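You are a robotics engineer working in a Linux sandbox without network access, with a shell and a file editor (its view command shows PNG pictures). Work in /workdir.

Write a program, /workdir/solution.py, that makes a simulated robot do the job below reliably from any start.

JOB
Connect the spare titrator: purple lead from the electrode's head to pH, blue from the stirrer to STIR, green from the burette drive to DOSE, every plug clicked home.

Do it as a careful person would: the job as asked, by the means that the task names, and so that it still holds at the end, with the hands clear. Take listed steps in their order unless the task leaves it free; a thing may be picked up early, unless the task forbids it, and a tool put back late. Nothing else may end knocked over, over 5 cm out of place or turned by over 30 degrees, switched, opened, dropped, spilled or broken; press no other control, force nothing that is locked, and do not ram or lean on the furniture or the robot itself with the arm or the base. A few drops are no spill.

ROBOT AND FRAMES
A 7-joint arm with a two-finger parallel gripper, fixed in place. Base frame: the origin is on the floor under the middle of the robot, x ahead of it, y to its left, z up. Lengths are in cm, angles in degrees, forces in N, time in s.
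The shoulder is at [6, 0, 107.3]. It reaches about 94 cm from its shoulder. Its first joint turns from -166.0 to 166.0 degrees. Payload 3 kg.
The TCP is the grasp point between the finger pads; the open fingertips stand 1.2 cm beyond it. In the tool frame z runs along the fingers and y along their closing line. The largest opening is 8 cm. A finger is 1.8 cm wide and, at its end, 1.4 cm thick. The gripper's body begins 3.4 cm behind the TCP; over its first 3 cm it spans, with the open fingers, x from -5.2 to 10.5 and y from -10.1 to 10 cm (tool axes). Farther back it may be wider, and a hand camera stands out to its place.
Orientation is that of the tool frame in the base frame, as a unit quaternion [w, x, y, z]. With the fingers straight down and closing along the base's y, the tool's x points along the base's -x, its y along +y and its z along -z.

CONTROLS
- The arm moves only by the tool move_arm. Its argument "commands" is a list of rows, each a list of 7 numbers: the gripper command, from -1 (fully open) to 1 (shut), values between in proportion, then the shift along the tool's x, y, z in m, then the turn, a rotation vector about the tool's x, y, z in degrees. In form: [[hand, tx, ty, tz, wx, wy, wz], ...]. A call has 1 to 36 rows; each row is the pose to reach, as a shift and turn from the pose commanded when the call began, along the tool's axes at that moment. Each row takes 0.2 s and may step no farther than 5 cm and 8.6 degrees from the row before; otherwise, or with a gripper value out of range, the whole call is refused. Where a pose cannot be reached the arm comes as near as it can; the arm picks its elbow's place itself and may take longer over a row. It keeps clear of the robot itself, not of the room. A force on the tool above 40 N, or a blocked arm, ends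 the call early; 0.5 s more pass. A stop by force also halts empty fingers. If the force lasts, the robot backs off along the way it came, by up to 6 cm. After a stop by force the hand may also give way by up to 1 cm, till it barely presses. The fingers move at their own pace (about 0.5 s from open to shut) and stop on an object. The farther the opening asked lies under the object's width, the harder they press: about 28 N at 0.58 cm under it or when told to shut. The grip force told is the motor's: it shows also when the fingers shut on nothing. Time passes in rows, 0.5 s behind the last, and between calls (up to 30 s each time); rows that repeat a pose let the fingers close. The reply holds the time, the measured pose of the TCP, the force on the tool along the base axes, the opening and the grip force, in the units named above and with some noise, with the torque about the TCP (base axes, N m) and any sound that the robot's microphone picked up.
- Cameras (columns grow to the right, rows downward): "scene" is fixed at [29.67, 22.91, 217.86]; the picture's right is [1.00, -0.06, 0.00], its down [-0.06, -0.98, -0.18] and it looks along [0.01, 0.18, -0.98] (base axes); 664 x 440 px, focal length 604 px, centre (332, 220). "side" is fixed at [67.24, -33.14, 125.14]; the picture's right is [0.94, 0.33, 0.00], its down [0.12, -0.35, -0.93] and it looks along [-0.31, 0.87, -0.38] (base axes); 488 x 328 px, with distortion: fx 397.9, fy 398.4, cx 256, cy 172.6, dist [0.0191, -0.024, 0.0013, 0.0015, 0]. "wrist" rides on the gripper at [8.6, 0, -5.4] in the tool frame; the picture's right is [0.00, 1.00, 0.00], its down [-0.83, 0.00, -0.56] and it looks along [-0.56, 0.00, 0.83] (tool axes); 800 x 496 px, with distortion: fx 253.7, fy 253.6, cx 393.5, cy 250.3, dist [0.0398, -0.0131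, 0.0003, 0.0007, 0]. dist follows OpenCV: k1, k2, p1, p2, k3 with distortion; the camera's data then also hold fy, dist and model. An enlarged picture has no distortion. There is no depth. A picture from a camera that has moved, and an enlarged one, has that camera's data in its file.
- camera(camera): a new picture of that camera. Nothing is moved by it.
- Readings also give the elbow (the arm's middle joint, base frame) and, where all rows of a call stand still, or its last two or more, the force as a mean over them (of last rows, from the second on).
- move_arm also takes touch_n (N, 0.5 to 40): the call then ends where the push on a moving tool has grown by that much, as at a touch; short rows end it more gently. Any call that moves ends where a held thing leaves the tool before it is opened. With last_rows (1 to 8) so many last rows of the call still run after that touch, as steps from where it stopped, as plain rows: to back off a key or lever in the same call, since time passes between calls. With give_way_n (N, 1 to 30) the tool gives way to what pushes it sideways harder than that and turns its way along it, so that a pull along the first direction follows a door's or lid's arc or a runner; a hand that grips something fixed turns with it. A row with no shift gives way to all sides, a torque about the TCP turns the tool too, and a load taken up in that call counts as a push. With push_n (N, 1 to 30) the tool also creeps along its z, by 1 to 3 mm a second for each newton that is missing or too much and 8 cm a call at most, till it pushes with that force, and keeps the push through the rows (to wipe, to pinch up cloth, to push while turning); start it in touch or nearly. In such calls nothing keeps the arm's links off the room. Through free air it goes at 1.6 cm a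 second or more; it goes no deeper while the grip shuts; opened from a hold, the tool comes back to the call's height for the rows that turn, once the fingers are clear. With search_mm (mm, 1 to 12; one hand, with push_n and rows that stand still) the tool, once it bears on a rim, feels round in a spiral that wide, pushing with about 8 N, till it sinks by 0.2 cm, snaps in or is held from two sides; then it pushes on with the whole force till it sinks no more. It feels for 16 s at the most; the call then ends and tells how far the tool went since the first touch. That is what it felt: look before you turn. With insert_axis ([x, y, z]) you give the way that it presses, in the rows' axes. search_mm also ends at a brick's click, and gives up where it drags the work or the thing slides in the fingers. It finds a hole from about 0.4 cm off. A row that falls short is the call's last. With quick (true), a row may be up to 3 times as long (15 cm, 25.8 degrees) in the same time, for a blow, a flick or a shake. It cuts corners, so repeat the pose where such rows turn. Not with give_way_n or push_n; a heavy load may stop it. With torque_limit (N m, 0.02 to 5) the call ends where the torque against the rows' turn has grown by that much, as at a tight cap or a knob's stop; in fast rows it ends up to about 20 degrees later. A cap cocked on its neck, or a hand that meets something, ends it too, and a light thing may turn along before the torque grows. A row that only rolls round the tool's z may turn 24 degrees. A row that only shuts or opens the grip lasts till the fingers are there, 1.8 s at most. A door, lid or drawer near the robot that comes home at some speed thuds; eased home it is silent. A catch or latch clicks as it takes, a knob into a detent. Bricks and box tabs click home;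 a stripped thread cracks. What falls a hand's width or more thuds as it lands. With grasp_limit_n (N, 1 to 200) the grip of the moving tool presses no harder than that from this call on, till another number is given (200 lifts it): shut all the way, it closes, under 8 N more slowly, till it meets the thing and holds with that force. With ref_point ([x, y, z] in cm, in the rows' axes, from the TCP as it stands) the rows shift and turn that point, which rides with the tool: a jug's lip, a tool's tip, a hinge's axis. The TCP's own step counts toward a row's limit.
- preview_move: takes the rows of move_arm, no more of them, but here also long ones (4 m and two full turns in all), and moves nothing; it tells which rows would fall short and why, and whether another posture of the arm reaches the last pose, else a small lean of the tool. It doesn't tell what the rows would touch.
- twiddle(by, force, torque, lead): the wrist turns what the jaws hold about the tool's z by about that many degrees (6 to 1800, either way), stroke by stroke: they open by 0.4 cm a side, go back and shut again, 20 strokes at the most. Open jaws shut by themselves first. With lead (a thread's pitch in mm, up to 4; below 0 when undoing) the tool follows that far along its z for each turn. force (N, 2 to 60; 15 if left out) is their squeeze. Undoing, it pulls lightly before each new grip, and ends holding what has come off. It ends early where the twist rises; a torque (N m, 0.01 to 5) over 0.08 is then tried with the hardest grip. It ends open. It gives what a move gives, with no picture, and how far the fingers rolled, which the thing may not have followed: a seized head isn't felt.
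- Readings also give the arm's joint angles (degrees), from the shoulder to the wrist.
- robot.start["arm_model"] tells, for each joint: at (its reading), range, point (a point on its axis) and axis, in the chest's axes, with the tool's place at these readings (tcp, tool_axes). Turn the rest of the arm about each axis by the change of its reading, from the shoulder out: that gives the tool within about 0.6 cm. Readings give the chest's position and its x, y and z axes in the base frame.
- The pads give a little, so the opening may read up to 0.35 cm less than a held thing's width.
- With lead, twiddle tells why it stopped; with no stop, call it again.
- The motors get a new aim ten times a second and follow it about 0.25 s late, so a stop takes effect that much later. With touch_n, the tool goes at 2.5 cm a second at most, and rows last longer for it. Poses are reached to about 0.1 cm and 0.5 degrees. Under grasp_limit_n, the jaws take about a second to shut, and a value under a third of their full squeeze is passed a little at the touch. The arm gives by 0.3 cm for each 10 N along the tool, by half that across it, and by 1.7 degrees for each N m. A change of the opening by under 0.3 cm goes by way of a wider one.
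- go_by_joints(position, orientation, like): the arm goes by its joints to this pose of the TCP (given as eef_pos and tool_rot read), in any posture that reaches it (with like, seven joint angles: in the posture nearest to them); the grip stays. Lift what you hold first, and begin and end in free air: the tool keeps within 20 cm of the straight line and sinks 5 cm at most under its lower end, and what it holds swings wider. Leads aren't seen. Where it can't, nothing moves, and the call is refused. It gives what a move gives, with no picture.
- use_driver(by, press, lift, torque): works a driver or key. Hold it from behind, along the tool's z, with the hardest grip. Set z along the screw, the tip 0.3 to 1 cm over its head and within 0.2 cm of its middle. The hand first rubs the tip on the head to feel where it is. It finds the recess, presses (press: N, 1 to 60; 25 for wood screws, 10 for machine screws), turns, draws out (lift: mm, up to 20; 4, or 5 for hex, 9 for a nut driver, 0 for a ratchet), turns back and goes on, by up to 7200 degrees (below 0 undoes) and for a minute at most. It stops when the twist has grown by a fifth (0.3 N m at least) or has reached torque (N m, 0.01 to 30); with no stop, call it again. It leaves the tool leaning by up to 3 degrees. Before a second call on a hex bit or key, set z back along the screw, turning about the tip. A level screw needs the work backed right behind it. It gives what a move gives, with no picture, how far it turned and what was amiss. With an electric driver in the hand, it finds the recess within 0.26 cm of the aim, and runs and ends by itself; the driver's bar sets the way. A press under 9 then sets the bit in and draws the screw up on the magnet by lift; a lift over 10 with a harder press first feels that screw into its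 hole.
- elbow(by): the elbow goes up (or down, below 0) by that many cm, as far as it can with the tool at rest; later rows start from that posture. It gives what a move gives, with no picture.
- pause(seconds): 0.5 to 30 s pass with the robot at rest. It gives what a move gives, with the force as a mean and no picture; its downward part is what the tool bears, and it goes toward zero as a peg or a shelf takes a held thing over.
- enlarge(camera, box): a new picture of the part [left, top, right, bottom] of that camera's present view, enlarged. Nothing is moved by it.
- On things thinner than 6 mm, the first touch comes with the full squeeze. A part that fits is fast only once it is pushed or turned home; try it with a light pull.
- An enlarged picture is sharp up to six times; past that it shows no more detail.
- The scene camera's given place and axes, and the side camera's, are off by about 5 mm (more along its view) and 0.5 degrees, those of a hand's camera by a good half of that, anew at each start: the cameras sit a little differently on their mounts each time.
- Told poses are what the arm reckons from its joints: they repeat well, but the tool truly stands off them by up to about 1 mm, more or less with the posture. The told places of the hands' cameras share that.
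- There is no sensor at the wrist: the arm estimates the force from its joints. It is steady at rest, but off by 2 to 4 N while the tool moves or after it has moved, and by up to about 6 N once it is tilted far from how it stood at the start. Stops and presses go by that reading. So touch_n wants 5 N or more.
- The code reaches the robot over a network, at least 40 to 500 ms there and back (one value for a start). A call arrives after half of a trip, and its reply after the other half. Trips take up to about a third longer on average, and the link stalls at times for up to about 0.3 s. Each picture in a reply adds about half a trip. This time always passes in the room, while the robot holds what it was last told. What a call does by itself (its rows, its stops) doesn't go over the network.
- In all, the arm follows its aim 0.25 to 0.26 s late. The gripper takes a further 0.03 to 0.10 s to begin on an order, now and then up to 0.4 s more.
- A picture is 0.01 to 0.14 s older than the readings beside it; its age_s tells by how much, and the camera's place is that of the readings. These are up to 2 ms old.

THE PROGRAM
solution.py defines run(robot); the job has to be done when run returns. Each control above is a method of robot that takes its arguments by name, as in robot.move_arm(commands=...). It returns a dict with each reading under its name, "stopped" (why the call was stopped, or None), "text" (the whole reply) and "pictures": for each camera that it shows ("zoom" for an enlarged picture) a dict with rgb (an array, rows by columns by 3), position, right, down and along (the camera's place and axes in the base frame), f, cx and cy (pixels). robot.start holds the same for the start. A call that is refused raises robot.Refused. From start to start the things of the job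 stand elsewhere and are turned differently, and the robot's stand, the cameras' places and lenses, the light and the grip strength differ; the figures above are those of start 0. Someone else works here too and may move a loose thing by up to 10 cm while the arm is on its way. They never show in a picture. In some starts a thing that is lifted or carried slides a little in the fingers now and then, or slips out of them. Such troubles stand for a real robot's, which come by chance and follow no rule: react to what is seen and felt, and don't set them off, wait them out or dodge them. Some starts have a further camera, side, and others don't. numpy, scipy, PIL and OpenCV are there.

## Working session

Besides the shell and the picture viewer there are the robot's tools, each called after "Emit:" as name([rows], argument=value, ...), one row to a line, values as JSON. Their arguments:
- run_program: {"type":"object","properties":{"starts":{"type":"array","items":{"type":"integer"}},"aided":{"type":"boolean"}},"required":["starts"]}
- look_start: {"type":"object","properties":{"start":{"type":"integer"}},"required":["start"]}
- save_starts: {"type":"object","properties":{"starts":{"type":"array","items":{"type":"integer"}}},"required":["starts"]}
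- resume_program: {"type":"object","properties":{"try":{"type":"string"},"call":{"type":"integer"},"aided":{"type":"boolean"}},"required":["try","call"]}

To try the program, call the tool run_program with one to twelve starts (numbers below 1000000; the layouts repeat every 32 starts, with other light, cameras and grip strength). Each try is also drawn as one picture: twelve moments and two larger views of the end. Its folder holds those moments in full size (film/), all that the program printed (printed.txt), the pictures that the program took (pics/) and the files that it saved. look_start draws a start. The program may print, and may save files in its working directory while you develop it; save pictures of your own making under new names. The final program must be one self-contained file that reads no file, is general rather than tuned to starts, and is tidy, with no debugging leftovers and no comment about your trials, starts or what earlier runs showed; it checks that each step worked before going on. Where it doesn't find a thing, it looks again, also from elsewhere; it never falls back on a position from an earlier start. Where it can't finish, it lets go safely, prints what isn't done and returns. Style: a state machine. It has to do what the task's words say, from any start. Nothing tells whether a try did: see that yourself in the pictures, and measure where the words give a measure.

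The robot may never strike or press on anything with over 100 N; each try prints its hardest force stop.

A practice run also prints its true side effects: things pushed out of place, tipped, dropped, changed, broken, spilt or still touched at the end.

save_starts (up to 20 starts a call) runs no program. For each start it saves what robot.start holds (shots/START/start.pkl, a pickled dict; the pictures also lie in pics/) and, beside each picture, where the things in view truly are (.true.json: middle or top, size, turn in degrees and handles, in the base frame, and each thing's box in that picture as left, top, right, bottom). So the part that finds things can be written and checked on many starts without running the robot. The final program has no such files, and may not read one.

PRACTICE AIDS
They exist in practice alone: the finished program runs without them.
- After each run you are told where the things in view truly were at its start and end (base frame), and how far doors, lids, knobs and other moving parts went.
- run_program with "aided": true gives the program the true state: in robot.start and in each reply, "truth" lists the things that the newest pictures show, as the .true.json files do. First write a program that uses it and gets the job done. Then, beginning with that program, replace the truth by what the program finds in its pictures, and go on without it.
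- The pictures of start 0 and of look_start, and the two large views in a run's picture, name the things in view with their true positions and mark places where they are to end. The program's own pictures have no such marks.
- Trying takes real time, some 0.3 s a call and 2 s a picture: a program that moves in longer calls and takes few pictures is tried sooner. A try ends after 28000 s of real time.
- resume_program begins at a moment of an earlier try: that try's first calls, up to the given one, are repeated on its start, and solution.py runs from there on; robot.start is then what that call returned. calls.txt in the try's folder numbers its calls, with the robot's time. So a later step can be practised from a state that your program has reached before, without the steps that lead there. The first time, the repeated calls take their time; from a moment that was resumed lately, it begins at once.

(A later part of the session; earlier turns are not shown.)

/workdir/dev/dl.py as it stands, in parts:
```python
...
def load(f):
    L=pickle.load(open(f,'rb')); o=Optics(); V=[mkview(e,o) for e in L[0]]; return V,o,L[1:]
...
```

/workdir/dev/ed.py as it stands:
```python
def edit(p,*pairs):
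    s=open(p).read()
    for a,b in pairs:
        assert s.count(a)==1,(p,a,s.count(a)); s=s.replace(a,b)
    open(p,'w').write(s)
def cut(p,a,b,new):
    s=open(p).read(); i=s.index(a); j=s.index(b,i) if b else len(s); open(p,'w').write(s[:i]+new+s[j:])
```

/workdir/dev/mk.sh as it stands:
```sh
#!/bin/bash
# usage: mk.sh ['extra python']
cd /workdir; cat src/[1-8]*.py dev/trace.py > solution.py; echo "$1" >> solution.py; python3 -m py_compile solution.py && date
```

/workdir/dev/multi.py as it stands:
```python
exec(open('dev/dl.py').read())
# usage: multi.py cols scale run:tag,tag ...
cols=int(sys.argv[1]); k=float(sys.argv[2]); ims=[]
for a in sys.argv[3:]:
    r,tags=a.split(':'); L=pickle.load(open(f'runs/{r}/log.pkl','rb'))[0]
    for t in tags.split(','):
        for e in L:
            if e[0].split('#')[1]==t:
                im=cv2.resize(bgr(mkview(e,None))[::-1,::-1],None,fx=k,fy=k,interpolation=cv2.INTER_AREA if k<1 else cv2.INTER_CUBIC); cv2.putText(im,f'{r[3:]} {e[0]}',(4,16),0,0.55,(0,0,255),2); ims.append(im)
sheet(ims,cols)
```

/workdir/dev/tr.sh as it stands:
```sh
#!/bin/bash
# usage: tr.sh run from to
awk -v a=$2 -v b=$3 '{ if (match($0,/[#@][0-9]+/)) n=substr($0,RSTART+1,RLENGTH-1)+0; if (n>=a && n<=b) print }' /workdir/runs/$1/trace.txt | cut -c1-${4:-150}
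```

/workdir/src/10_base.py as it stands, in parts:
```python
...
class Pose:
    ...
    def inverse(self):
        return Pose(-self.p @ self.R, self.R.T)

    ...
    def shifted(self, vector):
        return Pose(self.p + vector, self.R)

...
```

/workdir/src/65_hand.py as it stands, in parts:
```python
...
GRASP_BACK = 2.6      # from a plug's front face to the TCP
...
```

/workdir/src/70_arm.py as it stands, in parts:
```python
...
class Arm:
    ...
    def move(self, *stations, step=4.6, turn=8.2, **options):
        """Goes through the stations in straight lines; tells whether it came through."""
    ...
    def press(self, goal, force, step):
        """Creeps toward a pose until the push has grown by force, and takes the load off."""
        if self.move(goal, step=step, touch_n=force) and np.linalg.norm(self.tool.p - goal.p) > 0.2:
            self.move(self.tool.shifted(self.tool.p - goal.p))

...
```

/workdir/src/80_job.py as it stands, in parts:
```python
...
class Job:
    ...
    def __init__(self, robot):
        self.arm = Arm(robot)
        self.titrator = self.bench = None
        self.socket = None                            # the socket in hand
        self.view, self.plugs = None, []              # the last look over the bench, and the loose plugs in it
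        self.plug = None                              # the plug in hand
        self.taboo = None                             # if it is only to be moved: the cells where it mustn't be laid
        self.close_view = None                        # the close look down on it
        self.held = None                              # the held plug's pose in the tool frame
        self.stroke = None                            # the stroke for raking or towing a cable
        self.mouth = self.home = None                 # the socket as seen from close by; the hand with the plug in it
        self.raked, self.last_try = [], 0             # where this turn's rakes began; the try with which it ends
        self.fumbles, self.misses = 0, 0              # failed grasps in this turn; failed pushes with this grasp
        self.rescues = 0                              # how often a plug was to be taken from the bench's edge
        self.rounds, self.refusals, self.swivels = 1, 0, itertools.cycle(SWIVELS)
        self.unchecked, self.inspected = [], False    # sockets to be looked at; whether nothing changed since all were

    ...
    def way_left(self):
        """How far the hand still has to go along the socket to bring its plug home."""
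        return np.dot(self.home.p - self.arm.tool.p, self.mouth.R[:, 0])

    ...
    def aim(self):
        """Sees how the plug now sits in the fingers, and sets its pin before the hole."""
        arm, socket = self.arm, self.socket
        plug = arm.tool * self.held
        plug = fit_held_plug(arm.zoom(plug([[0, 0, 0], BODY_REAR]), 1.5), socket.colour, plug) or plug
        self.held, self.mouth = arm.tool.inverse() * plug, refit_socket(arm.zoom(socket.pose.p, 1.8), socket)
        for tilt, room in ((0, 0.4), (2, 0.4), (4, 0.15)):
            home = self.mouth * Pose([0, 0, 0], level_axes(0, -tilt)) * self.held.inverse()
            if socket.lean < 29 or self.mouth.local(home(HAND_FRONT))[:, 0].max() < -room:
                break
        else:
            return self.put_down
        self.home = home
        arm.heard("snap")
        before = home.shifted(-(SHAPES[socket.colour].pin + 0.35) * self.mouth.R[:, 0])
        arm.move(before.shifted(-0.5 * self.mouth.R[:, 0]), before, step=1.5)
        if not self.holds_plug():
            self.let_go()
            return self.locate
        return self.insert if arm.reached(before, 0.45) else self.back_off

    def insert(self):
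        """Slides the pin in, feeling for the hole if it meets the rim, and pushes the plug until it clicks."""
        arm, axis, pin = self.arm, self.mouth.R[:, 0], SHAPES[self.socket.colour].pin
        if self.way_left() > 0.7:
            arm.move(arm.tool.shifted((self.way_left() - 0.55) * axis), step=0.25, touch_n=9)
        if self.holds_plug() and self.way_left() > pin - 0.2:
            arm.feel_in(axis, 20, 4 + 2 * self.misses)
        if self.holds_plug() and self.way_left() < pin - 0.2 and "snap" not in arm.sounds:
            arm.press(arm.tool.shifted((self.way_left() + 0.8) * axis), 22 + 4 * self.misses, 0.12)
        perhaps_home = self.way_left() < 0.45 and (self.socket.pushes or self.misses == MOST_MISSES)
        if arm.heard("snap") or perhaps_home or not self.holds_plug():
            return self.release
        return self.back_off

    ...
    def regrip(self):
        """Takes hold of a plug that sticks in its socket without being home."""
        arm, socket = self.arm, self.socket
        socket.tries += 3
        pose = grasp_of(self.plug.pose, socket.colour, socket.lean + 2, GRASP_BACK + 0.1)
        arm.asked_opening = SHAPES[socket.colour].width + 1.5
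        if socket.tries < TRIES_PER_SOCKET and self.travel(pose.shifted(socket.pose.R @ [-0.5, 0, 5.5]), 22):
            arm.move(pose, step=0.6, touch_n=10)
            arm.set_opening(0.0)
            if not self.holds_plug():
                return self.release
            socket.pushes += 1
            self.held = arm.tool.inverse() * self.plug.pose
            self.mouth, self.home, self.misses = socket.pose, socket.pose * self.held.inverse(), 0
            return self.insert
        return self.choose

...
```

```bash
cd /workdir && cat runs/065_start235/trace.txt | cut -c1-170; python3 - <<'E'
import pickle
L=pickle.load(open('runs/065_start235/log.pkl','rb'))[0]
print([e[0] for e in L])
E
python3 dev/multi.py 3 0.55 065_start235:197,199,201,207,208,215; dev/tr.sh 064_start235 26 56 170
```

```text
locate @195 DOSE 
   #196 t327 move 8 u-4.96 v9.99 z26.96 h-0 F [2, 0, -1] w 3.2 [-78, -38, 69, 140, 40, 62, -35]   
measure @197 DOSE green u-4.61 v5.84 z0.65 h-11
   #198 t329 move 3 u-4.31 v7.31 z19.75 h-11 F [3, 1, 1] w 2.3 [-89, -34, 87, 142, 50, 46, -28]   
     fit_lying_plug u-4.86 v5.90 z0.66 h-16 dip -0.4 seen 0.31
     fit_raised_plug u-4.60 v6.05 z0.63 h-14 dip 9.9 seen 0.98
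grasp @199 DOSE 
   #200 t333 move 4 u-4.27 v9.39 z3.92 h-15 F [2, 1, -1] w 2.3 [-107, -51, 123, 142, 134, 24, -81]   
     fit_lying_plug u-4.78 v6.11 z1.05 h-15 dip -0.9 seen 0.25
     fit_raised_plug u-4.56 v6.21 z1.00 h-15 dip 11.3 seen 0.88
   #202 t338 move 3 u-4.40 v8.73 z3.47 h-11 F [2, 1, 0] w 2.61 [-121, -41, 124, 142, 110, 42, -75]   
   #203 t340 move 7 u-4.51 v8.51 z2.41 h-11 F [1, 1, 0] w 2.61 [-122, -43, 125, 141, 112, 43, -76]   
   #204 t341 move 2 u-4.51 v8.50 z2.32 h-11 F [1, 1, 1] w 1.64 [-122, -44, 125, 141, 112, 43, -76]   
lift @204 DOSE 
   #205 t342 move 2 u-4.53 v8.56 z4.33 h-11 F [2, 3, -2] w 1.64 [-120, -40, 122, 142, 109, 42, -74]   
carry @205 DOSE 
   #206 t345 move 10 u-4.95 v4.72 z10.08 h-0 F [4, 1, 0] w 1.64 [-111, -39, 117, 140, 114, 26, -88]   
aim @206 DOSE 
     fit_held_plug [0.38, 0.01, -0.07] [0.0, -0.0, -0.0]
     refit_socket [0.03, 0.03, 0.03] [0.0, 0.0, 0.0]
   #209 t348 move 4 u-5.02 v4.11 z5.93 h0 F [2, 2, 0] w 1.64 [-115, -47, 122, 137, 122, 30, -93]   
insert @209 DOSE 
   #210 t349 move 3 u-5.03 v3.43 z5.98 h0 F [0, 1, -1] w 1.64 [-116, -47, 122, 136, 122, 30, -92]   
   #211 t353 move 12 u-5.07 v2.66 z5.98 h0 F [1, 1, -1] w 1.64 [-116, -48, 122, 134, 121, 30, -90] snap stopped in row 12: the force on the tool changed by as much  
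release @211 DOSE 
   #212 t354 move 2 u-5.01 v2.60 z5.99 h0 F [2, 2, -2] w 3.24 [-116, -48, 122, 134, 121, 30, -90]   
   #213 t355 move 2 u-5.10 v3.12 z11.54 h0 F [1, 0, -2] w 3.24 [-110, -39, 115, 138, 110, 26, -85]   
choose @213 DOSE 
check @213 DOSE 
   #214 t357 move 7 u-13.96 v4.02 z26.94 h-0 F [-1, 0, -2] w 3.24 [-107, -33, 86, 126, 38, 62, -42]   
     refit_socket [0.03, 0.08, -0.09] [0.0, 0.0, 0.0]
     fit_seated_plug green [-0.01, -0.01, -0.01] [4.4, 0.2, 1.0]
choose @215 DOSE 
['locate#197', 'measure#199', 'grasp#201', 'aim#207', 'aim#208', 'check#215']
   #26 t44 move 2 u-28.17 v6.47 z1.53 h71 F [1, 1, 0] w 1.29 [-31, 34, 0, 122, 23, 27, -122]   
lift @26 pH 
   #27 t46 move 2 u-28.08 v6.48 z3.56 h71 F [0, 1, -2] w 1.29 [-30, 32, 0, 123, 22, 29, -121]   
lay_down @27 pH 
     plan_spot purple u-29.44 v6.54 z0.71 h-94 -> u-29.42 v12.15 z0.65 h-79
   #28 t48 move 8 u-28.41 v12.35 z3.51 h101 F [-1, 0, 0] w 1.29 [-35, 28, 1, 130, 13, 30, -147]   
   #29 t49 move 1 u-28.36 v12.37 z2.71 h101 F [0, 2, 0] w 1.29 [-36, 29, 2, 130, 14, 30, -148]   
   #30 t51 move 7 u-28.42 v12.38 z1.69 h101 F [0, 3, 0] w 1.29 [-36, 30, 2, 130, 14, 28, -148]   
   #31 t52 move 2 u-28.41 v12.38 z1.68 h101 F [0, 3, 0] w 2.77 [-36, 30, 2, 130, 14, 28, -148]   
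   #32 t54 move 4 u-28.37 v12.39 z6.61 h101 F [1, 1, -1] w 2.77 [-36, 23, 1, 132, 13, 33, -147]   
locate @32 pH 
   #33 t58 move 18 u-14.06 v9.94 z27.05 h-0 F [1, 0, 0] w 2.77 [-31, -10, 14, 140, 4, 51, -19]   
measure @34 pH purple u-29.90 v12.43 z0.65 h-85
   #35 t63 move 13 u-28.48 v12.52 z19.67 h-85 F [2, 0, 1] w 1.87 [-42, 2, 10, 139, -8, 36, 58]   
     fit_lying_plug u-29.81 v12.42 z0.66 h-85 dip -0.1 seen 0.92
grasp @36 pH 
   #37 t66 move 4 u-27.20 v13.63 z4.07 h-85 F [3, 1, -2] w 1.87 [19, 36, -50, 141, -55, -1, 119]   
     fit_lying_plug u-29.76 v12.41 z0.76 h-85 dip 0.3 seen 0.94
   #39 t68 move 1 u-27.18 v12.64 z2.74 h-85 F [2, 0, -4] w 1.87 [18, 39, -48, 139, -49, -1, 115]   
   #40 t70 move 7 u-27.22 v12.60 z1.66 h-85 F [2, 0, -2] w 1.87 [20, 43, -48, 141, -35, -6, 104]   
   #41 t71 move 2 u-27.21 v12.61 z1.66 h-85 F [2, 0, -1] w 1.25 [20, 43, -48, 141, -35, -6, 104]   
lift @41 pH 
   #42 t72 move 2 u-27.19 v12.68 z3.61 h-85 F [2, 0, -2] w 1.25 [21, 39, -50, 142, -35, -4, 103]   
carry @42 pH 
   #43 t77 move 18 u5.07 v4.87 z10.12 h1 F [0, -1, -1] w 1.25 [56, 34, -58, 146, -55, -29, 68]   
aim @43 pH 
     fit_held_plug [0.11, -0.04, 0.04] [0.0, -4.4, -0.0]
     refit_socket [0.01, 0.02, 0.05] [0.0, 0.0, 0.0]
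   #46 t80 move 4 u5.04 v4.10 z5.94 h-0 F [0, 0, 0] w 1.25 [48, 38, -47, 144, -42, -30, 58]   
insert @46 pH 
   #47 t81 move 4 u5.00 v3.30 z5.89 h-0 F [-1, 1, 0] w 1.25 [46, 38, -46, 142, -44, -29, 59]   
   #48 t85 move 13 u5.03 v2.61 z5.95 h-0 F [2, 4, 1] w 1.25 [44, 38, -45, 141, -44, -28, 59] snap stopped in row 13: the force on the tool changed by as much  
release @48 pH 
   #49 t86 move 2 u5.01 v2.55 z5.85 h-0 F [2, 2, 0] w 2.77 [44, 38, -44, 141, -44, -28, 59]   
   #50 t87 move 2 u5.09 v3.07 z11.34 h-0 F [3, 3, 0] w 2.77 [44, 24, -45, 144, -50, -19, 58]   
choose @50 pH 
check @50 pH 
   #51 t90 move 7 u-4.08 v4.14 z27.06 h0 F [1, 0, -2] w 2.77 [22, -4, -25, 132, -2, 51, -2]   
     refit_socket [-0.02, 0.05, -0.05] [0.0, 0.0, 0.0]
     fit_seated_plug purple [-0.05, -0.01, 0.0] [-3.0, 0.9, 0.6]
choose @52 pH 
locate @52 the electrode's head 
   #53 t92 move 2 u-4.07 v9.95 z26.95 h-0 F [0, 0, -1] w 2.77 [20, -14, -24, 143, -8, 50, 2]   
measure @54 the electrode's head purple u19.05 v7.33 z0.64 h102
   #55 t95 move 7 u17.65 v6.91 z19.69 h47 F [0, 1, 0] w 5.46 [35, 3, -14, 138, 5, 34, -30]   
     fit_lying_plug u18.94 v7.36 z0.65 h103 dip 0.0 seen 0.94
grasp @56 the electrode's head 
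```

View /workdir/view/a.png

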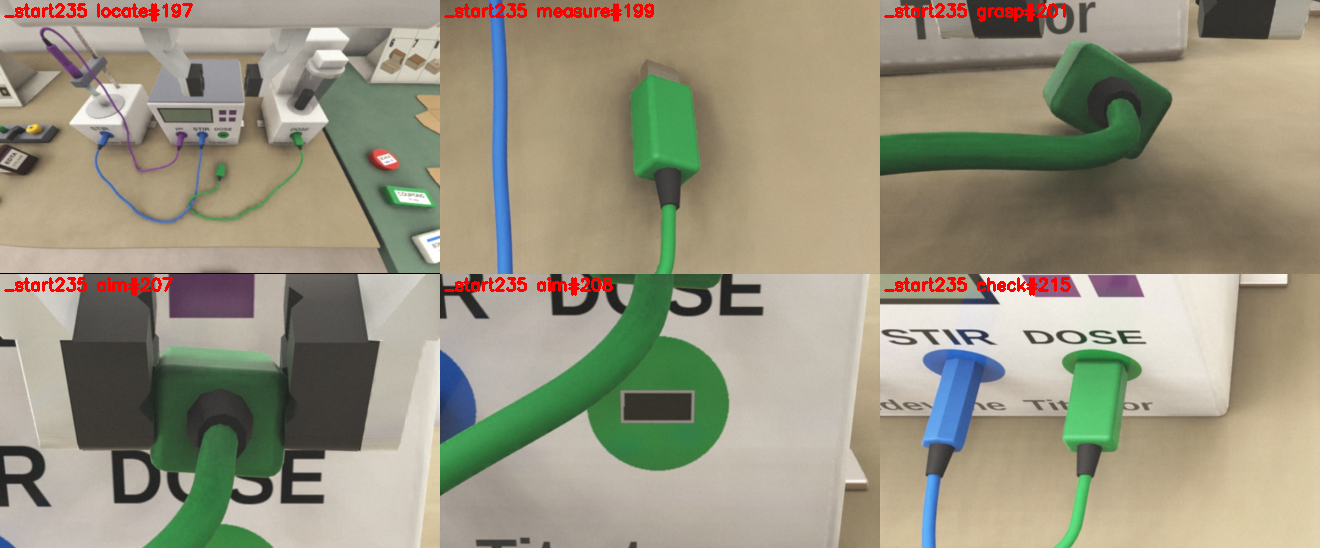

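```bash
cd /workdir && dev/tr.sh 064_start235 57 135 120 | cut -c1-125 | grep -v fit_lying; dev/tr.sh 064_start235 272 280 170
```

```text
   #57 t98 move 6 u17.24 v8.12 z4.16 h48 F [1, 3, 0] w 5.46 [25, 25, 0, 140, 32, 7, -54]   
   #59 t99 move 1 u17.26 v6.96 z2.97 h48 F [2, 1, 1] w 5.46 [24, 28, 1, 137, 32, 7, -55]   
   #60 t102 move 7 u17.23 v6.97 z1.76 h47 F [1, 1, 0] w 5.46 [23, 30, 2, 136, 33, 5, -56]   
   #61 t105 move 2 u17.24 v6.98 z1.74 h47 F [3, 1, -2] w 3.04 [23, 30, 2, 137, 33, 5, -55]   
   #62 t106 move 2 u17.26 v7.01 z1.75 h47 F [3, 2, 0] w 1.25 [23, 30, 2, 137, 33, 5, -55]   
lift @62 the electrode's head 
   #63 t107 move 2 u17.26 v7.07 z3.71 h47 F [2, 3, -1] w 1.25 [25, 26, 0, 138, 32, 7, -54]   
lay_down @63 the electrode's head 
     plan_spot purple u18.91 v7.40 z0.77 h103 -> u18.90 v11.72 z0.65 h76
   #64 t109 move 6 u16.54 v12.23 z3.71 h76 F [1, 3, 0] w 1.25 [10, 22, 14, 146, 27, 7, -80]   
   #65 t110 move 1 u16.59 v12.27 z2.78 h76 F [1, 4, -1] w 1.25 [10, 24, 14, 146, 27, 5, -80]   
   #66 t112 move 7 u16.52 v12.30 z1.83 h76 F [2, 1, 0] w 1.25 [10, 26, 14, 145, 27, 5, -80]   
   #67 t114 move 2 u16.52 v12.30 z1.83 h76 F [2, 1, 0] w 2.77 [10, 26, 14, 145, 27, 5, -80]   
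   #68 t115 move 4 u16.54 v12.34 z6.77 h76 F [1, 2, -1] w 2.77 [14, 16, 10, 147, 26, 12, -78]   
locate @68 the electrode's head 
   #69 t119 move 14 u14.01 v10.01 z27.03 h-0 F [1, 0, -1] w 2.77 [4, -10, 15, 139, 3, 51, 17]   
measure @70 the electrode's head purple u20.07 v11.80 z0.65 h105
   #71 t123 move 13 u18.61 v11.39 z19.66 h97 F [2, 2, -1] w 2.15 [14, -1, 10, 143, 8, 37, -80]   
grasp @72 the electrode's head 
   #73 t125 move 4 u17.64 v12.21 z4.04 h97 F [1, 1, -1] w 2.15 [1, 24, 20, 141, 56, 20, -132]   
   #75 t127 move 1 u17.60 v11.11 z2.81 h97 F [-1, 3, -2] w 2.15 [2, 26, 19, 138, 54, 19, -130]   
   #76 t129 move 7 u17.53 v11.16 z1.65 h97 F [2, 0, 0] w 2.15 [1, 29, 20, 138, 56, 18, -133]   
   #77 t131 move 2 u17.53 v11.15 z1.66 h97 F [1, 0, 0] w 1.36 [1, 29, 20, 138, 56, 18, -133]   
   #78 t133 move 2 u17.52 v11.15 z1.66 h97 F [1, 0, -1] w 1.29 [1, 29, 20, 138, 56, 18, -133]   
lift @78 the electrode's head 
   #79 t134 move 2 u17.55 v11.18 z3.60 h97 F [0, 2, 0] w 1.29 [1, 25, 20, 139, 54, 20, -130]   
carry @79 the electrode's head 
   #80 t137 move 10 u11.24 v12.13 z33.09 h97 F [0, 1, 0] w 1.29 [-5, -19, 11, 140, 32, 63, -107]   
   #81 t140 move 16 u22.62 v-0.49 z23.89 h180 F [0, 2, 1] w 1.25 [-6, 9, 32, 133, -132, 35, -35]   
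aim @81 the electrode's head 
     fit_held_plug [0.06, 0.04, 0.08] [-0.0, -3.2, -0.2]
     refit_socket [0.03, 0.0, 0.04] [0.0, 0.0, 0.0]
   #84 t143 move 4 u22.51 v-4.54 z22.90 h180 F [2, 3, -1] w 1.25 [-6, 16, 31, 127, -137, 39, -35]   
insert @84 the electrode's head 
   #85 t145 move 4 u22.51 v-4.50 z22.28 h180 F [1, 1, 4] w 1.25 [-5, 17, 31, 127, -137, 40, -34]   
   #86 t148 move 13 u22.53 v-4.51 z21.52 h180 F [-3, 1, 20] w 1.25 [-7, 18, 33, 128, -138, 42, -34] snap  
   #87 t150 move 1 u22.52 v-4.54 z21.53 h180 F [1, 1, 2] w 1.25 [-7, 18, 33, 127, -138, 42, -34]   
release @87 the electrode's head 
   #88 t151 move 2 u22.51 v-4.52 z21.43 h180 F [2, 2, -2] w 2.77 [-7, 18, 33, 127, -138, 42, -35]   
   #89 t152 move 2 u22.48 v1.00 z21.87 h180 F [2, 2, -2] w 2.77 [-6, 10, 35, 137, -136, 43, -31]   
choose @89 the electrode's head 
check @89 the electrode's head 
   #90 t157 move 22 u22.48 v8.84 z26.64 h22 F [2, 0, -1] w 2.77 [-5, 3, 34, 124, -7, 62, 11]   
   #91 t158 move 3 u22.51 v9.90 z27.03 h0 F [1, 2, 0] w 2.77 [-5, -4, 33, 132, 3, 52, 26]   
     refit_socket [0.02, -0.01, 0.01] [0.0, 0.0, 0.0]
     fit_seated_plug purple [-0.02, -0.01, 0.0] [-2.7, 0.2, 0.5]
choose @92 the electrode's head 
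locate @92 the stirrer 
   #93 t160 move 2 u13.98 v10.05 z27.01 h0 F [0, 1, -1] w 2.77 [-12, -11, 30, 139, 8, 50, 13]   
     plan_rake plug u34.63 v-1.40 z0.64 h71 -> op 3.0 u16.68 v5.52 z1.62 h0 => u16.68 v14.52 z1.62 h0
rake @94 the stirrer blue u34.63 v-1.40 z0.64 h71
   #95 t166 move 8 u16.58 v6.45 z4.05 h-0 F [2, 1, 1] w 2.96 [-20, 33, 34, 132, -114, 22, 116]   
   #96 t167 move 1 u16.67 v5.58 z2.79 h0 F [1, 1, -1] w 2.96 [-20, 36, 33, 130, -115, 22, 115]   
   #97 t169 move 7 u16.71 v5.56 z1.80 h0 F [1, 0, 4] w 2.96 [-20, 38, 33, 129, -116, 23, 116]   
   #98 t172 move 10 u16.42 v14.08 z1.69 h-1 F [10, -4, 4] w 3.04 [-21, 32, 34, 141, -87, 19, 93]   
   #99 t173 move 2 u16.68 v14.42 z6.46 h-0 F [3, 1, -2] w 2.96 [-27, 22, 41, 147, -71, 17, 80]   
locate @99 the stirrer 
   #100 t175 move 6 u14.01 v9.96 z27.08 h0 F [2, 1, 0] w 2.96 [-31, -14, 49, 138, 13, 52, 8]   
     plan_rake plug u31.10 v0.77 z0.65 h40 -> op 0.0 u25.76 v4.33 z1.62 h0 => u25.76 v7.33 z1.62 h0
rake @101 the stirrer blue u31.10 v0.77 z0.65 h40
   #102 t179 move 8 u25.72 v5.28 z4.08 h-0 F [1, 2, -1] w 0.0 [-12, 39, 38, 126, -103, 29, 111]   
   #103 t180 move 1 u25.75 v4.41 z2.82 h-0 F [2, 0, 1] w 0.0 [-12, 41, 36, 123, -104, 30, 111]   
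   #104 t182 move 7 u25.79 v4.30 z1.66 h-0 F [1, 1, 0] w 0.0 [-11, 43, 36, 122, -106, 30, 112]   
   #105 t184 move 4 u25.81 v7.33 z1.65 h-0 F [2, 2, 0] w 0.0 [-12, 42, 37, 126, -98, 28, 106]   
   #106 t185 move 2 u25.76 v7.28 z6.59 h-0 F [1, 2, -3] w 0.0 [-15, 34, 41, 130, -88, 27, 99]   
locate @106 the stirrer 
   #107 t188 move 8 u14.07 v9.97 z27.03 h0 F [1, 1, -2] w 0.0 [-32, -14, 50, 138, 14, 52, 8]   
     plan_rake plug u31.87 v2.21 z0.65 h37 -> op 0.0 u25.90 v6.99 z1.62 h0 => u25.90 v9.99 z1.62 h0
rake @108 the stirrer blue u31.87 v2.21 z0.65 h37
   #109 t192 move 8 u25.64 v8.00 z4.00 h-0 F [1, 2, 1] w 0.0 [-113, -36, 148, 140, 1, -12, 43]   
   #110 t193 move 1 u25.90 v6.93 z2.83 h-0 F [1, 2, 3] w 0.0 [-116, -39, 150, 138, 0, -12, 43]   
   #111 t195 move 7 u25.98 v7.01 z1.64 h0 F [1, 1, 1] w 0.0 [-117, -41, 151, 137, 0, -14, 44]   
   #112 t196 move 4 u25.90 v10.02 z1.63 h-0 F [2, 2, -2] w 0.0 [-119, -36, 155, 140, -1, -9, 43]   
   #113 t198 move 2 u25.86 v10.00 z6.60 h0 F [2, 2, 1] w 0.0 [-114, -28, 149, 143, -2, -4, 42]   
locate @113 the stirrer 
   #114 t200 move 8 u14.04 v10.01 z26.97 h-0 F [0, 0, 1] w 0.0 [-91, 24, 112, 138, -27, 56, 39]   
measure @115 the stirrer blue u33.36 v4.94 z0.65 h45
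   #116 t203 move 7 u32.27 v6.03 z19.63 h29 F [0, 1, -2] w 2.5 [-24, 29, 61, 120, -37, 46, 31]   
grasp @117 the stirrer 
   #118 t206 move 4 u31.64 v7.58 z4.00 h37 F [0, 3, 1] w 2.18 [-1, 40, 27, 120, -107, 8, 85]   
   #120 t207 move 1 u31.56 v6.71 z2.76 h37 F [1, 2, 0] w 2.18 [0, 42, 25, 119, -103, 8, 81]   
   #121 t209 move 7 u31.56 v6.68 z1.71 h37 F [0, 1, 0] w 2.18 [-1, 44, 26, 117, -108, 8, 84]   
   #122 t211 move 2 u31.55 v6.67 z1.68 h37 F [2, 1, -1] w 1.36 [-1, 44, 26, 117, -108, 8, 84]   
   #123 t212 move 2 u31.55 v6.67 z1.67 h37 F [2, 2, -1] w 1.29 [-1, 44, 26, 117, -108, 8, 84]   
lift @123 the stirrer 
   #124 t214 move 2 u31.51 v6.66 z3.66 h37 F [0, 0, 0] w 1.29 [0, 41, 26, 119, -103, 7, 80]   
carry @124 the stirrer 
   #125 t217 move 11 u22.49 v4.97 z10.03 h-1 F [1, 1, 0] w 1.29 [0, 23, 20, 132, -86, 15, 100]   
aim @125 the stirrer 
     fit_held_plug [0.13, 0.03, -0.04] [-0.0, -0.7, 0.8]
     refit_socket [0.03, 0.05, 0.03] [0.0, 0.0, 0.0]
   #128 t220 move 4 u22.55 v4.45 z6.02 h-1 F [3, 2, 1] w 1.29 [0, 30, 20, 128, -91, 17, 105]   
insert @128 the stirrer 
   #129 t221 move 5 u22.54 v3.31 z6.06 h-1 F [-1, 0, 1] w 1.29 [0, 31, 20, 126, -89, 17, 102]   
   #130 t224 move 12 u22.56 v2.50 z6.01 h-1 F [-15, -2, 2] w 1.29 [0, 32, 20, 125, -87, 17, 99] snap  
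   #131 t226 move 1 u22.56 v2.50 z6.00 h-1 F [-2, 0, -2] w 1.29 [0, 32, 20, 125, -88, 17, 100]   
release @131 the stirrer 
   #132 t227 move 2 u22.56 v2.50 z6.00 h-1 F [3, 1, -1] w 2.77 [0, 32, 20, 125, -88, 17, 101]   
   #133 t228 move 2 u22.56 v2.91 z11.55 h-1 F [1, 3, -2] w 2.77 [-3, 23, 24, 130, -75, 17, 89]   
choose @133 the stirrer 
check @133 the stirrer 
   #134 t231 move 7 u31.49 v3.99 z26.97 h-1 F [0, 1, -1] w 2.77 [-8, 16, 44, 112, -14, 57, 43]   
     refit_socket [-0.0, 0.03, -0.05] [0.0, 0.0, 0.0]
     fit_seated_plug blue [0.01, 0.01, 0.0] [0.9, 0.9, -0.3]
choose @135 the stirrer 
locate @135 STIR 
regrip @272 pH 
   #273 t418 move 7 u4.95 v3.32 z11.36 h0 F [3, 0, 0] w 2.81 [-133, -26, 133, 148, -39, -23, 48]   
   #274 t421 move 10 u4.95 v2.92 z5.85 h0 F [2, 0, 0] w 2.81 [-136, -38, 137, 144, -34, -31, 50]   
   #275 t422 move 2 u4.98 v2.93 z5.86 h0 F [1, 0, 0] w 1.25 [-136, -38, 137, 144, -35, -30, 50]   
insert @275 pH 
   #276 t425 move 9 u5.01 v2.74 z5.88 h0 F [0, 2, 1] w 1.25 [-136, -38, 137, 143, -35, -30, 51]  stopped in row 9: the force on the tool changed by as much a 
release @276 pH 
   #277 t426 move 2 u4.94 v2.66 z5.87 h0 F [2, 1, 0] w 2.85 [-136, -38, 137, 143, -35, -30, 51]   
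   #278 t428 move 2 u5.08 v3.27 z11.36 h0 F [1, 2, 0] w 2.85 [-133, -26, 133, 147, -40, -22, 50]   
choose @278 pH 
check @278 pH 
   #279 t430 move 7 u-4.07 v4.11 z27.00 h-0 F [2, 1, 0] w 2.85 [-106, 15, 104, 132, -18, 53, 10]   
     refit_socket [0.01, 0.04, -0.02] [0.0, 0.0, 0.0]
     fit_seated_plug purple [-0.03, -0.01, -0.0] [0.8, 0.2, 0.6]
choose @280 pH 
inspect @280 pH 
choose @280 pH 
check @280 pH 
```

```bash
cd /workdir && cp -r src old/src_065 && cat > /tmp/e2.py <<'E'
exec(open('dev/ed.py').read())
edit('src/80_job.py',
('''        self.mouth = self.home = None                 # the socket as seen from close by; the hand with the plug in it
''','''        self.mouth = self.home = None                 # the socket as seen from close by; the hand with the plug in it
        self.rise = 0.0                               # how far the hand has to rise for the socket to level the plug
'''),
('''        """Sees how the plug now sits in the fingers, and sets its pin before the hole."""
''','''        """Sees how the plug now sits in the fingers, and sets its pin before the hole.

        A plug that has tipped up in them goes in at a tilt, since the hand would otherwise meet the panel.
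        """
'''),
('''        for tilt, room in ((0, 0.4), (2, 0.4), (4, 0.15)):
''','''        for tilt, room in ((0, 0.4), (2, 0.4), (4, 0.3), (6, 0.3), (8, 0.15)):
'''),
('''        self.home = home
''','''        self.home, self.rise = home, GRASP_BACK * np.sin(np.radians(tilt))
'''),
('''            arm.press(arm.tool.shifted((self.way_left() + 0.8) * axis), 22 + 4 * self.misses, 0.12)
''','''            arm.move(arm.tool.shifted(self.rise * self.mouth.R[:, 2]), step=0.12)
            arm.press(arm.tool.shifted((self.way_left() + 0.8) * axis), 22 + 4 * self.misses, 0.12)
'''),
('''            self.mouth, self.home, self.misses = socket.pose, socket.pose * self.held.inverse(), 0
''','''            self.mouth, self.home, self.rise, self.misses = socket.pose, socket.pose * self.held.inverse(), 0.0, 0
'''))
E
python3 /tmp/e2.py && dev/mk.sh "RESUME=('064_start235',188); STOP=lambda j,n:n=='inspect'; MAXSTEPS=30"; for r in 048_start124 048_start129 047_start119 046_start136 063_start226; do grep -B3 '^put_down' runs/$r/trace.txt | grep -E '^aim|fit_held' | tr '\n' ' '; echo $r; done
```

```text
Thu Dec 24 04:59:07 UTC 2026
aim @166 DOSE       fit_held_plug [0.14, -0.02, 0.05] [-0.0, -8.2, 0.2] aim @184 DOSE       fit_held_plug [0.25, 0.04, 0.1] [-0.0, -7.8, -0.0] 048_start124
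aim @168 DOSE       fit_held_plug [0.2, -0.02, 0.26] [-0.0, -7.4, -0.5] 048_start129
aim @156 STIR       fit_held_plug [0.12, -0.0, 0.19] [-0.0, -7.1, 1.4] 047_start119
aim @169 DOSE       fit_held_plug [0.19, 0.03, 0.35] [-0.0, -10.6, 0.2] 046_start136
aim @212 DOSE       fit_held_plug [0.13, -0.03, 0.15] [0.0, -14.7, 0.2] 063_start226
```

Emit:
resume_program(try="064_start235", call=188)

```text
start 235: the program ran to its end; ended at 331 s after 11 calls; force stops 0; side effects: none; picture: runs/066_start235/film.png
truly, at the start (base frame, cm): green lead middle [44.3, 1.4, 74.3]; green plug middle [42.8, 23.8, 74.6], turned 3.0 degrees; green plug middle [45.3, -21.1, 74.6], turned -177.0 degrees; blue lead middle [55.0, 12.0, 74.3]; blue plug middle [61.0, 33.8, 74.7], turned -16.0 degrees; blue plug middle [48.5, -9.8, 74.7], turned 164.0 degrees; purple lead middle [55.8, -2.6, 74.3]; purple plug middle [57.3, 21.9, 74.7], turned -3.0 degrees; purple plug middle [53.9, -27.0, 74.7], turned 176.0 degrees
truly, at the end (base frame, cm): green lead middle [48.5, -9.8, 76.3]; green plug middle [58.7, -4.0, 78.9], turned -90.0 degrees; green plug middle [58.7, -21.5, 79.0], turned -91.0 degrees; blue lead middle [49.3, 9.2, 76.6]; blue plug middle [59.0, 23.4, 79.0], turned -89.0 degrees; blue plug middle [59.0, 1.0, 79.0], turned -90.0 degrees; purple lead middle [59.4, 16.5, 83.5]; purple plug middle [65.8, 23.4, 94.6], turned -1.0 degrees; purple plug middle [58.6, 6.0, 78.9], turned -92.0 degrees; tin middle [55.8, -43.0, 74.8], turned -75.0 degrees; green case middle [47.3, -43.0, 74.8], turned -96.0 degrees; white flask middle [38.9, -43.8, 74.9], turned -82.0 degrees
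truly, parts that move: mailer left inner wall turns from 90 (shut) to 0 (open) degrees: 0 at the start, 0 to 0 on the way, 0 at the end; mailer left wall top turns from 90 (shut) to 0 (open) degrees: 0 at the start, 0 to 0 on the way, 0 at the end; mailer left outer wall turns from 90 (shut) to 0 (open) degrees: 0 at the start, 0 to 0 on the way, 0 at the end; mailer left back ear turns from 90 (shut) to 0 (open) degrees: 0 at the start, 0 to 0 on the way, 0 at the end; mailer left front ear turns from 90 (shut) to 0 (open) degrees: -0 at the start, -0 to -0 on the way, -0 at the end
aim INS rel che  cpu 1 MB 267 plugged [1, 1, 1, 1, 1, 1]
```

```bash
cd /workdir && cat runs/066_start235/trace.txt | cut -c1-170
```

```text
aim @188 DOSE 
     fit_held_plug [0.21, 0.06, 0.24] [-0.0, -7.4, 0.3]
     refit_socket [0.02, 0.05, 0.03] [0.0, 0.0, 0.0]
   #191 t318 move 4 u-5.01 v4.00 z5.98 h-0 F [0, 1, 1] w 1.6 [-116, -46, 122, 136, 118, 30, -89]   
insert @191 DOSE 
   #192 t320 move 3 u-4.96 v3.32 z5.95 h-0 F [-3, 2, -1] w 1.6 [-116, -47, 122, 135, 117, 30, -87]   
   #193 t321 move 3 u-4.98 v3.29 z6.00 h-0 F [-3, 2, -7] w 1.6 [-116, -47, 122, 135, 116, 30, -87]   
   #194 t324 move 12 u-5.00 v2.57 z6.08 h-0 F [-21, 4, -4] w 1.6 [-118, -47, 123, 134, 115, 29, -86] snap  
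   #195 t325 move 1 u-5.00 v2.56 z6.11 h-0 F [1, 3, -8] w 1.6 [-117, -47, 123, 134, 115, 30, -86]   
release @195 DOSE 
   #196 t327 move 2 u-5.00 v2.56 z6.12 h-0 F [3, 3, 0] w 3.2 [-117, -47, 123, 134, 115, 30, -86]   
   #197 t328 move 2 u-4.99 v3.07 z11.86 h-0 F [3, 1, -2] w 3.2 [-111, -37, 116, 138, 104, 25, -81]   
choose @197 DOSE 
check @197 DOSE 
   #198 t330 move 7 u-14.02 v4.09 z26.99 h0 F [1, 0, -1] w 3.2 [-107, -32, 86, 127, 37, 61, -41]   
     refit_socket [0.03, 0.07, -0.08] [0.0, 0.0, 0.0]
     fit_seated_plug green [-0.13, -0.01, -0.01] [3.2, 0.5, 0.5]
choose @199 DOSE 
```

```bash
cd /workdir && dev/mk.sh "RESUME=('048_start124',166); STOP=lambda j,n:n=='inspect'; MAXSTEPS=24"
```

```text
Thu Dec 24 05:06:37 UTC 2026
```

Emit:
resume_program(try="048_start124", call=166)

```text
start 124: the program ran to its end; ended at 259 s after 10 calls; force stops 0; side effects: none; picture: runs/067_start124/film.png
truly, at the start (base frame, cm): green lead middle [54.5, 16.2, 74.3]; green plug middle [53.4, 38.6, 74.6], turned 2.0 degrees; green plug middle [55.3, -6.2, 74.6], turned -178.0 degrees; blue lead middle [59.8, 26.9, 74.4]; blue plug middle [55.8, 49.1, 74.7], turned 8.0 degrees; blue plug middle [68.7, 6.5, 74.7], turned -140.0 degrees; purple lead middle [61.9, 11.3, 74.3]; purple plug middle [61.9, 35.7, 74.7], turned 0.0 degrees; purple plug middle [60.5, -13.1, 74.7], turned 178.0 degrees
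truly, at the end (base frame, cm): green lead middle [57.4, 2.0, 76.4]; green plug middle [68.7, 11.0, 78.9], turned -90.0 degrees; green plug middle [68.7, -6.5, 79.0], turned -90.0 degrees; blue lead middle [61.2, 26.1, 77.1]; blue plug middle [69.0, 38.5, 79.0], turned 88.0 degrees; blue plug middle [69.0, 16.0, 79.0], turned 91.0 degrees; purple lead middle [69.5, 31.5, 84.6]; purple plug middle [75.8, 38.5, 94.5], turned -19.0 degrees; purple plug middle [68.7, 21.0, 79.0], turned -90.0 degrees; tin middle [65.8, -28.0, 74.8], turned -75.0 degrees; green case middle [57.3, -28.0, 74.8], turned -96.0 degrees; white flask middle [48.9, -28.8, 74.9], turned -82.0 degrees
truly, parts that move: mailer left inner wall turns from 90 (shut) to 0 (open) degrees: 0 at the start, 0 to 0 on the way, 0 at the end; mailer left wall top turns from 90 (shut) to 0 (open) degrees: 0 at the start, 0 to 0 on the way, 0 at the end; mailer left outer wall turns from 90 (shut) to 0 (open) degrees: 0 at the start, 0 to 0 on the way, 0 at the end; mailer left back ear turns from 90 (shut) to 0 (open) degrees: 0 at the start, 0 to 0 on the way, 0 at the end; mailer left front ear turns from 90 (shut) to 0 (open) degrees: -0 at the start, -0 to -0 on the way, -0 at the end
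aim INS rel che  cpu 1 MB 167 plugged [1, 1, 1, 1, 1, 1]
```

```bash
cd /workdir && cat runs/067_start124/trace.txt | cut -c1-130; dev/mk.sh "RESUME=('047_start119',156); STOP=lambda j,n:n=='inspect' or (n=='locate' and j.socket.colour=='green'); MAXSTEPS=24"
```

```text
aim @166 DOSE 
     fit_held_plug [0.14, -0.04, 0.06] [-0.0, -8.4, 0.1]
     refit_socket [0.0, -0.01, 0.0] [0.0, 0.0, 0.0]
   #169 t248 move 4 u-5.02 v3.96 z5.70 h-0 F [2, 1, 0] w 1.6 [22, 37, -5, 126, 31, -12, -14]   
insert @169 DOSE 
   #170 t249 move 3 u-4.99 v3.32 z5.64 h-0 F [0, 1, -1] w 1.6 [22, 37, -6, 125, 31, -11, -14]   
   #171 t251 move 4 u-4.99 v3.27 z5.72 h-0 F [-1, 1, -9] w 1.6 [23, 37, -6, 125, 31, -10, -14]   
   #172 t254 move 12 u-4.99 v2.56 z5.78 h-0 F [-2, 0, 0] w 1.6 [23, 38, -7, 123, 31, -8, -13] snap stopped in row 12: the force on
release @172 DOSE 
   #173 t255 move 2 u-5.00 v2.53 z5.73 h-0 F [1, 0, 0] w 3.19 [23, 38, -7, 123, 31, -8, -13]   
   #174 t257 move 2 u-4.96 v3.07 z11.22 h-0 F [2, 1, 0] w 3.19 [31, 30, -16, 127, 31, -2, -12]   
choose @174 DOSE 
check @174 DOSE 
   #175 t259 move 7 u-14.03 v4.05 z26.98 h0 F [3, 0, 1] w 3.19 [45, 18, -46, 111, 15, 57, -8]   
     refit_socket [0.02, 0.03, -0.09] [0.0, 0.0, 0.0]
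     fit_seated_plug green [-0.14, 0.01, -0.01] [2.7, 0.0, 1.3]
choose @176 DOSE 
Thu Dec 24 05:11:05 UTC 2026
```

Emit:
resume_program(try="047_start119", call=156)

```text
start 119: the program ran to its end; ended at 281 s after 10 calls; force stops 0; side effects: none; picture: runs/068_start119/film.png
truly, at the start (base frame, cm): green lead middle [43.6, 43.1, 74.3]; green plug middle [26.0, 57.0, 74.6], turned 51.0 degrees; green plug middle [61.0, 28.9, 74.6], turned -129.0 degrees; blue lead middle [36.1, 58.2, 74.3]; blue plug middle [20.2, 74.4, 74.7], turned 44.0 degrees; blue plug middle [51.7, 41.7, 74.7], turned -136.0 degrees; purple lead middle [45.8, 54.4, 74.3]; purple plug middle [27.4, 70.6, 74.7], turned 48.0 degrees; purple plug middle [63.8, 37.9, 74.7], turned -132.0 degrees
truly, at the end (base frame, cm): green lead middle [42.1, 41.5, 74.3]; green plug middle [26.0, 57.1, 74.6], turned 44.0 degrees; green plug middle [58.2, 25.9, 74.6], turned -132.0 degrees; blue lead middle [32.4, 56.6, 76.8]; blue plug middle [32.1, 72.5, 79.0], turned -46.0 degrees; blue plug middle [48.0, 56.6, 78.9], turned -45.0 degrees; purple lead middle [37.2, 69.3, 85.9]; purple plug middle [36.9, 77.3, 94.5], turned -78.0 degrees; purple plug middle [44.3, 60.0, 78.9], turned -45.0 degrees; tin middle [76.9, 23.2, 74.8], turned -30.0 degrees; green case middle [70.9, 17.2, 74.8], turned -51.0 degrees
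truly, parts that move: mailer left inner wall turns from 90 (shut) to 0 (open) degrees: 0 at the start, 0 to 0 on the way, 0 at the end; mailer left wall top turns from 90 (shut) to 0 (open) degrees: 0 at the start, 0 to 0 on the way, 0 at the end; mailer left outer wall turns from 90 (shut) to 0 (open) degrees: 0 at the start, 0 to 0 on the way, 0 at the end; mailer left back ear turns from 90 (shut) to 0 (open) degrees: 0 at the start, 0 to 0 on the way, 0 at the end; mailer left front ear turns from 90 (shut) to 0 (open) degrees: -0 at the start, -0 to -0 on the way, -0 at the end
aim INS rel che | rive@166 cpu 1 MB 184 plugged [1, 1, 1, 1, 0, 0]
```

```bash
cd /workdir && cat runs/068_start119/trace.txt | cut -c1-130; dev/mk.sh "RESUME=('046_start136',169); STOP=lambda j,n:n=='inspect'; MAXSTEPS=24"
```

```text
aim @156 STIR 
     fit_held_plug [0.1, 0.0, 0.16] [-0.0, -7.1, 1.4]
     refit_socket [0.1, 0.02, -0.04] [0.0, 0.0, 0.0]
   #159 t268 move 4 u0.03 v4.41 z5.64 h-1 F [1, 4, 0] w 1.26 [66, 42, -11, 115, 9, -3, 7]   
insert @159 STIR 
   #160 t270 move 5 u0.09 v3.30 z5.74 h-1 F [-4, 4, 3] w 1.26 [66, 43, -11, 113, 9, -2, 7]   
   #161 t272 move 3 u0.10 v3.29 z5.76 h-1 F [-2, 3, -1] w 1.26 [66, 43, -11, 112, 9, -1, 7]   
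   #162 t276 move 13 u0.13 v2.57 z5.95 h-1 F [1, 3, 2] w 1.26 [66, 43, -11, 111, 9, 0, 7] snap stopped in row 13: the force on the
release @162 STIR 
   #163 t277 move 2 u0.06 v2.50 z5.95 h-1 F [2, 2, 1] w 2.77 [65, 43, -10, 111, 9, -1, 6]   
   #164 t278 move 2 u0.06 v3.06 z11.50 h-1 F [2, 2, 0] w 2.77 [68, 35, -13, 115, 8, 3, 7]   
choose @164 STIR 
check @164 STIR 
   #165 t281 move 7 u-8.95 v4.08 z26.94 h0 F [0, 2, -1] w 2.77 [60, 25, -17, 95, 8, 62, -4]   
     refit_socket [0.05, 0.03, -0.08] [0.0, 0.0, 0.0]
     fit_seated_plug blue [-0.05, 0.0, 0.0] [-12.4, -0.1, -0.3]
choose @166 STIR 
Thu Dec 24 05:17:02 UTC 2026
```

Emit:
resume_program(try="046_start136", call=169)

```text
start 136: the program ran to its end; ended at 264 s after 11 calls; force stops 1, the hardest at 40 N; side effects: none; picture: runs/069_start136/film.png
truly, at the start (base frame, cm): green lead middle [32.1, 23.1, 74.3]; green plug middle [17.3, 39.9, 74.6], turned 41.0 degrees; green plug middle [46.6, 5.9, 74.6], turned -139.0 degrees; blue lead middle [32.7, 42.2, 74.3]; blue plug middle [17.8, 59.3, 74.7], turned 41.0 degrees; blue plug middle [47.4, 24.9, 74.7], turned -139.0 degrees; purple lead middle [34.5, 29.3, 74.3]; purple plug middle [18.1, 47.4, 74.7], turned 41.0 degrees; purple plug middle [50.5, 10.8, 74.7], turned -139.0 degrees
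truly, at the end (base frame, cm): green lead middle [41.3, 20.3, 76.3]; green plug middle [44.3, 31.6, 79.0], turned -46.0 degrees; green plug middle [56.8, 19.3, 79.0], turned -45.0 degrees; blue lead middle [28.1, 34.5, 76.5]; blue plug middle [25.1, 51.3, 79.0], turned -45.0 degrees; blue plug middle [41.0, 35.3, 79.0], turned -44.0 degrees; purple lead middle [30.0, 47.4, 85.7]; purple plug middle [29.9, 56.1, 94.5], turned -116.0 degrees; purple plug middle [37.3, 38.7, 79.0], turned -45.0 degrees; tin middle [69.9, 2.0, 74.8], turned -30.0 degrees; green case middle [63.9, -4.0, 74.8], turned -51.0 degrees; white flask middle [58.5, -10.5, 74.9], turned -37.0 degrees
truly, parts that move: mailer left inner wall turns from 90 (shut) to 0 (open) degrees: 0 at the start, 0 to 0 on the way, 0 at the end; mailer left wall top turns from 90 (shut) to 0 (open) degrees: 0 at the start, 0 to 0 on the way, 0 at the end; mailer left outer wall turns from 90 (shut) to 0 (open) degrees: 0 at the start, 0 to 0 on the way, 0 at the end; mailer left front ear turns from 90 (shut) to 0 (open) degrees: -0 at the start, -0 to -0 on the way, -0 at the end; mailer left back ear turns from 90 (shut) to 0 (open) degrees: 0 at the start, 0 to 0 on the way, 0 at the end
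aim INS rel che  cpu 1 MB 161 plugged [1, 1, 1, 1, 1, 1]
```

```bash
cd /workdir && cat runs/069_start136/trace.txt | cut -c1-130
```

```text
aim @169 DOSE 
     fit_held_plug [0.21, 0.03, 0.33] [-0.0, -10.6, 0.3]
     refit_socket [-0.01, -0.01, 0.04] [0.0, 0.0, 0.0]
   #172 t251 move 4 u-5.07 v4.02 z5.98 h-0 F [1, 0, 2] w 1.63 [51, 24, -5, 131, 146, 3, -145]   
insert @172 DOSE 
   #173 t252 move 3 u-5.05 v3.36 z5.91 h-0 F [-1, 0, 0] w 1.63 [50, 25, -4, 130, 145, 2, -144]   
   #174 t254 move 4 u-5.06 v3.31 z6.16 h-0 F [-1, -2, -5] w 1.63 [49, 24, -4, 130, 145, 1, -143]   
   #175 t257 move 12 u-5.05 v2.56 z6.17 h-0 F [-19, 0, -3] w 1.63 [48, 25, -3, 129, 143, 1, -142] snap  
   #176 t258 move 1 u-5.06 v2.58 z6.24 h-0 F [-6, -2, 1] w 1.63 [48, 25, -2, 129, 143, 1, -141]   
release @176 DOSE 
   #177 t259 move 2 u-5.05 v2.59 z6.25 h-0 F [-1, -1, 1] w 3.23 [48, 25, -2, 129, 143, 1, -141]   
   #178 t260 move 2 u-5.00 v3.05 z11.81 h-0 F [1, -2, -2] w 3.23 [33, 17, 15, 132, 131, -6, -131]   
choose @178 DOSE 
check @178 DOSE 
   #179 t264 move 7 u-13.87 v4.00 z27.03 h-0 F [1, -1, -1] w 3.23 [30, -6, -1, 135, 0, 50, -16]   
     refit_socket [-0.0, 0.02, -0.07] [0.0, 0.0, 0.0]
     fit_seated_plug green [-0.06, 0.0, -0.02] [1.7, -0.3, -1.1]
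choose @180 DOSE 
```

```bash
cd /workdir && cp -r src old/src_069 && dev/mk.sh
```

```text
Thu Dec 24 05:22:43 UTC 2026
```

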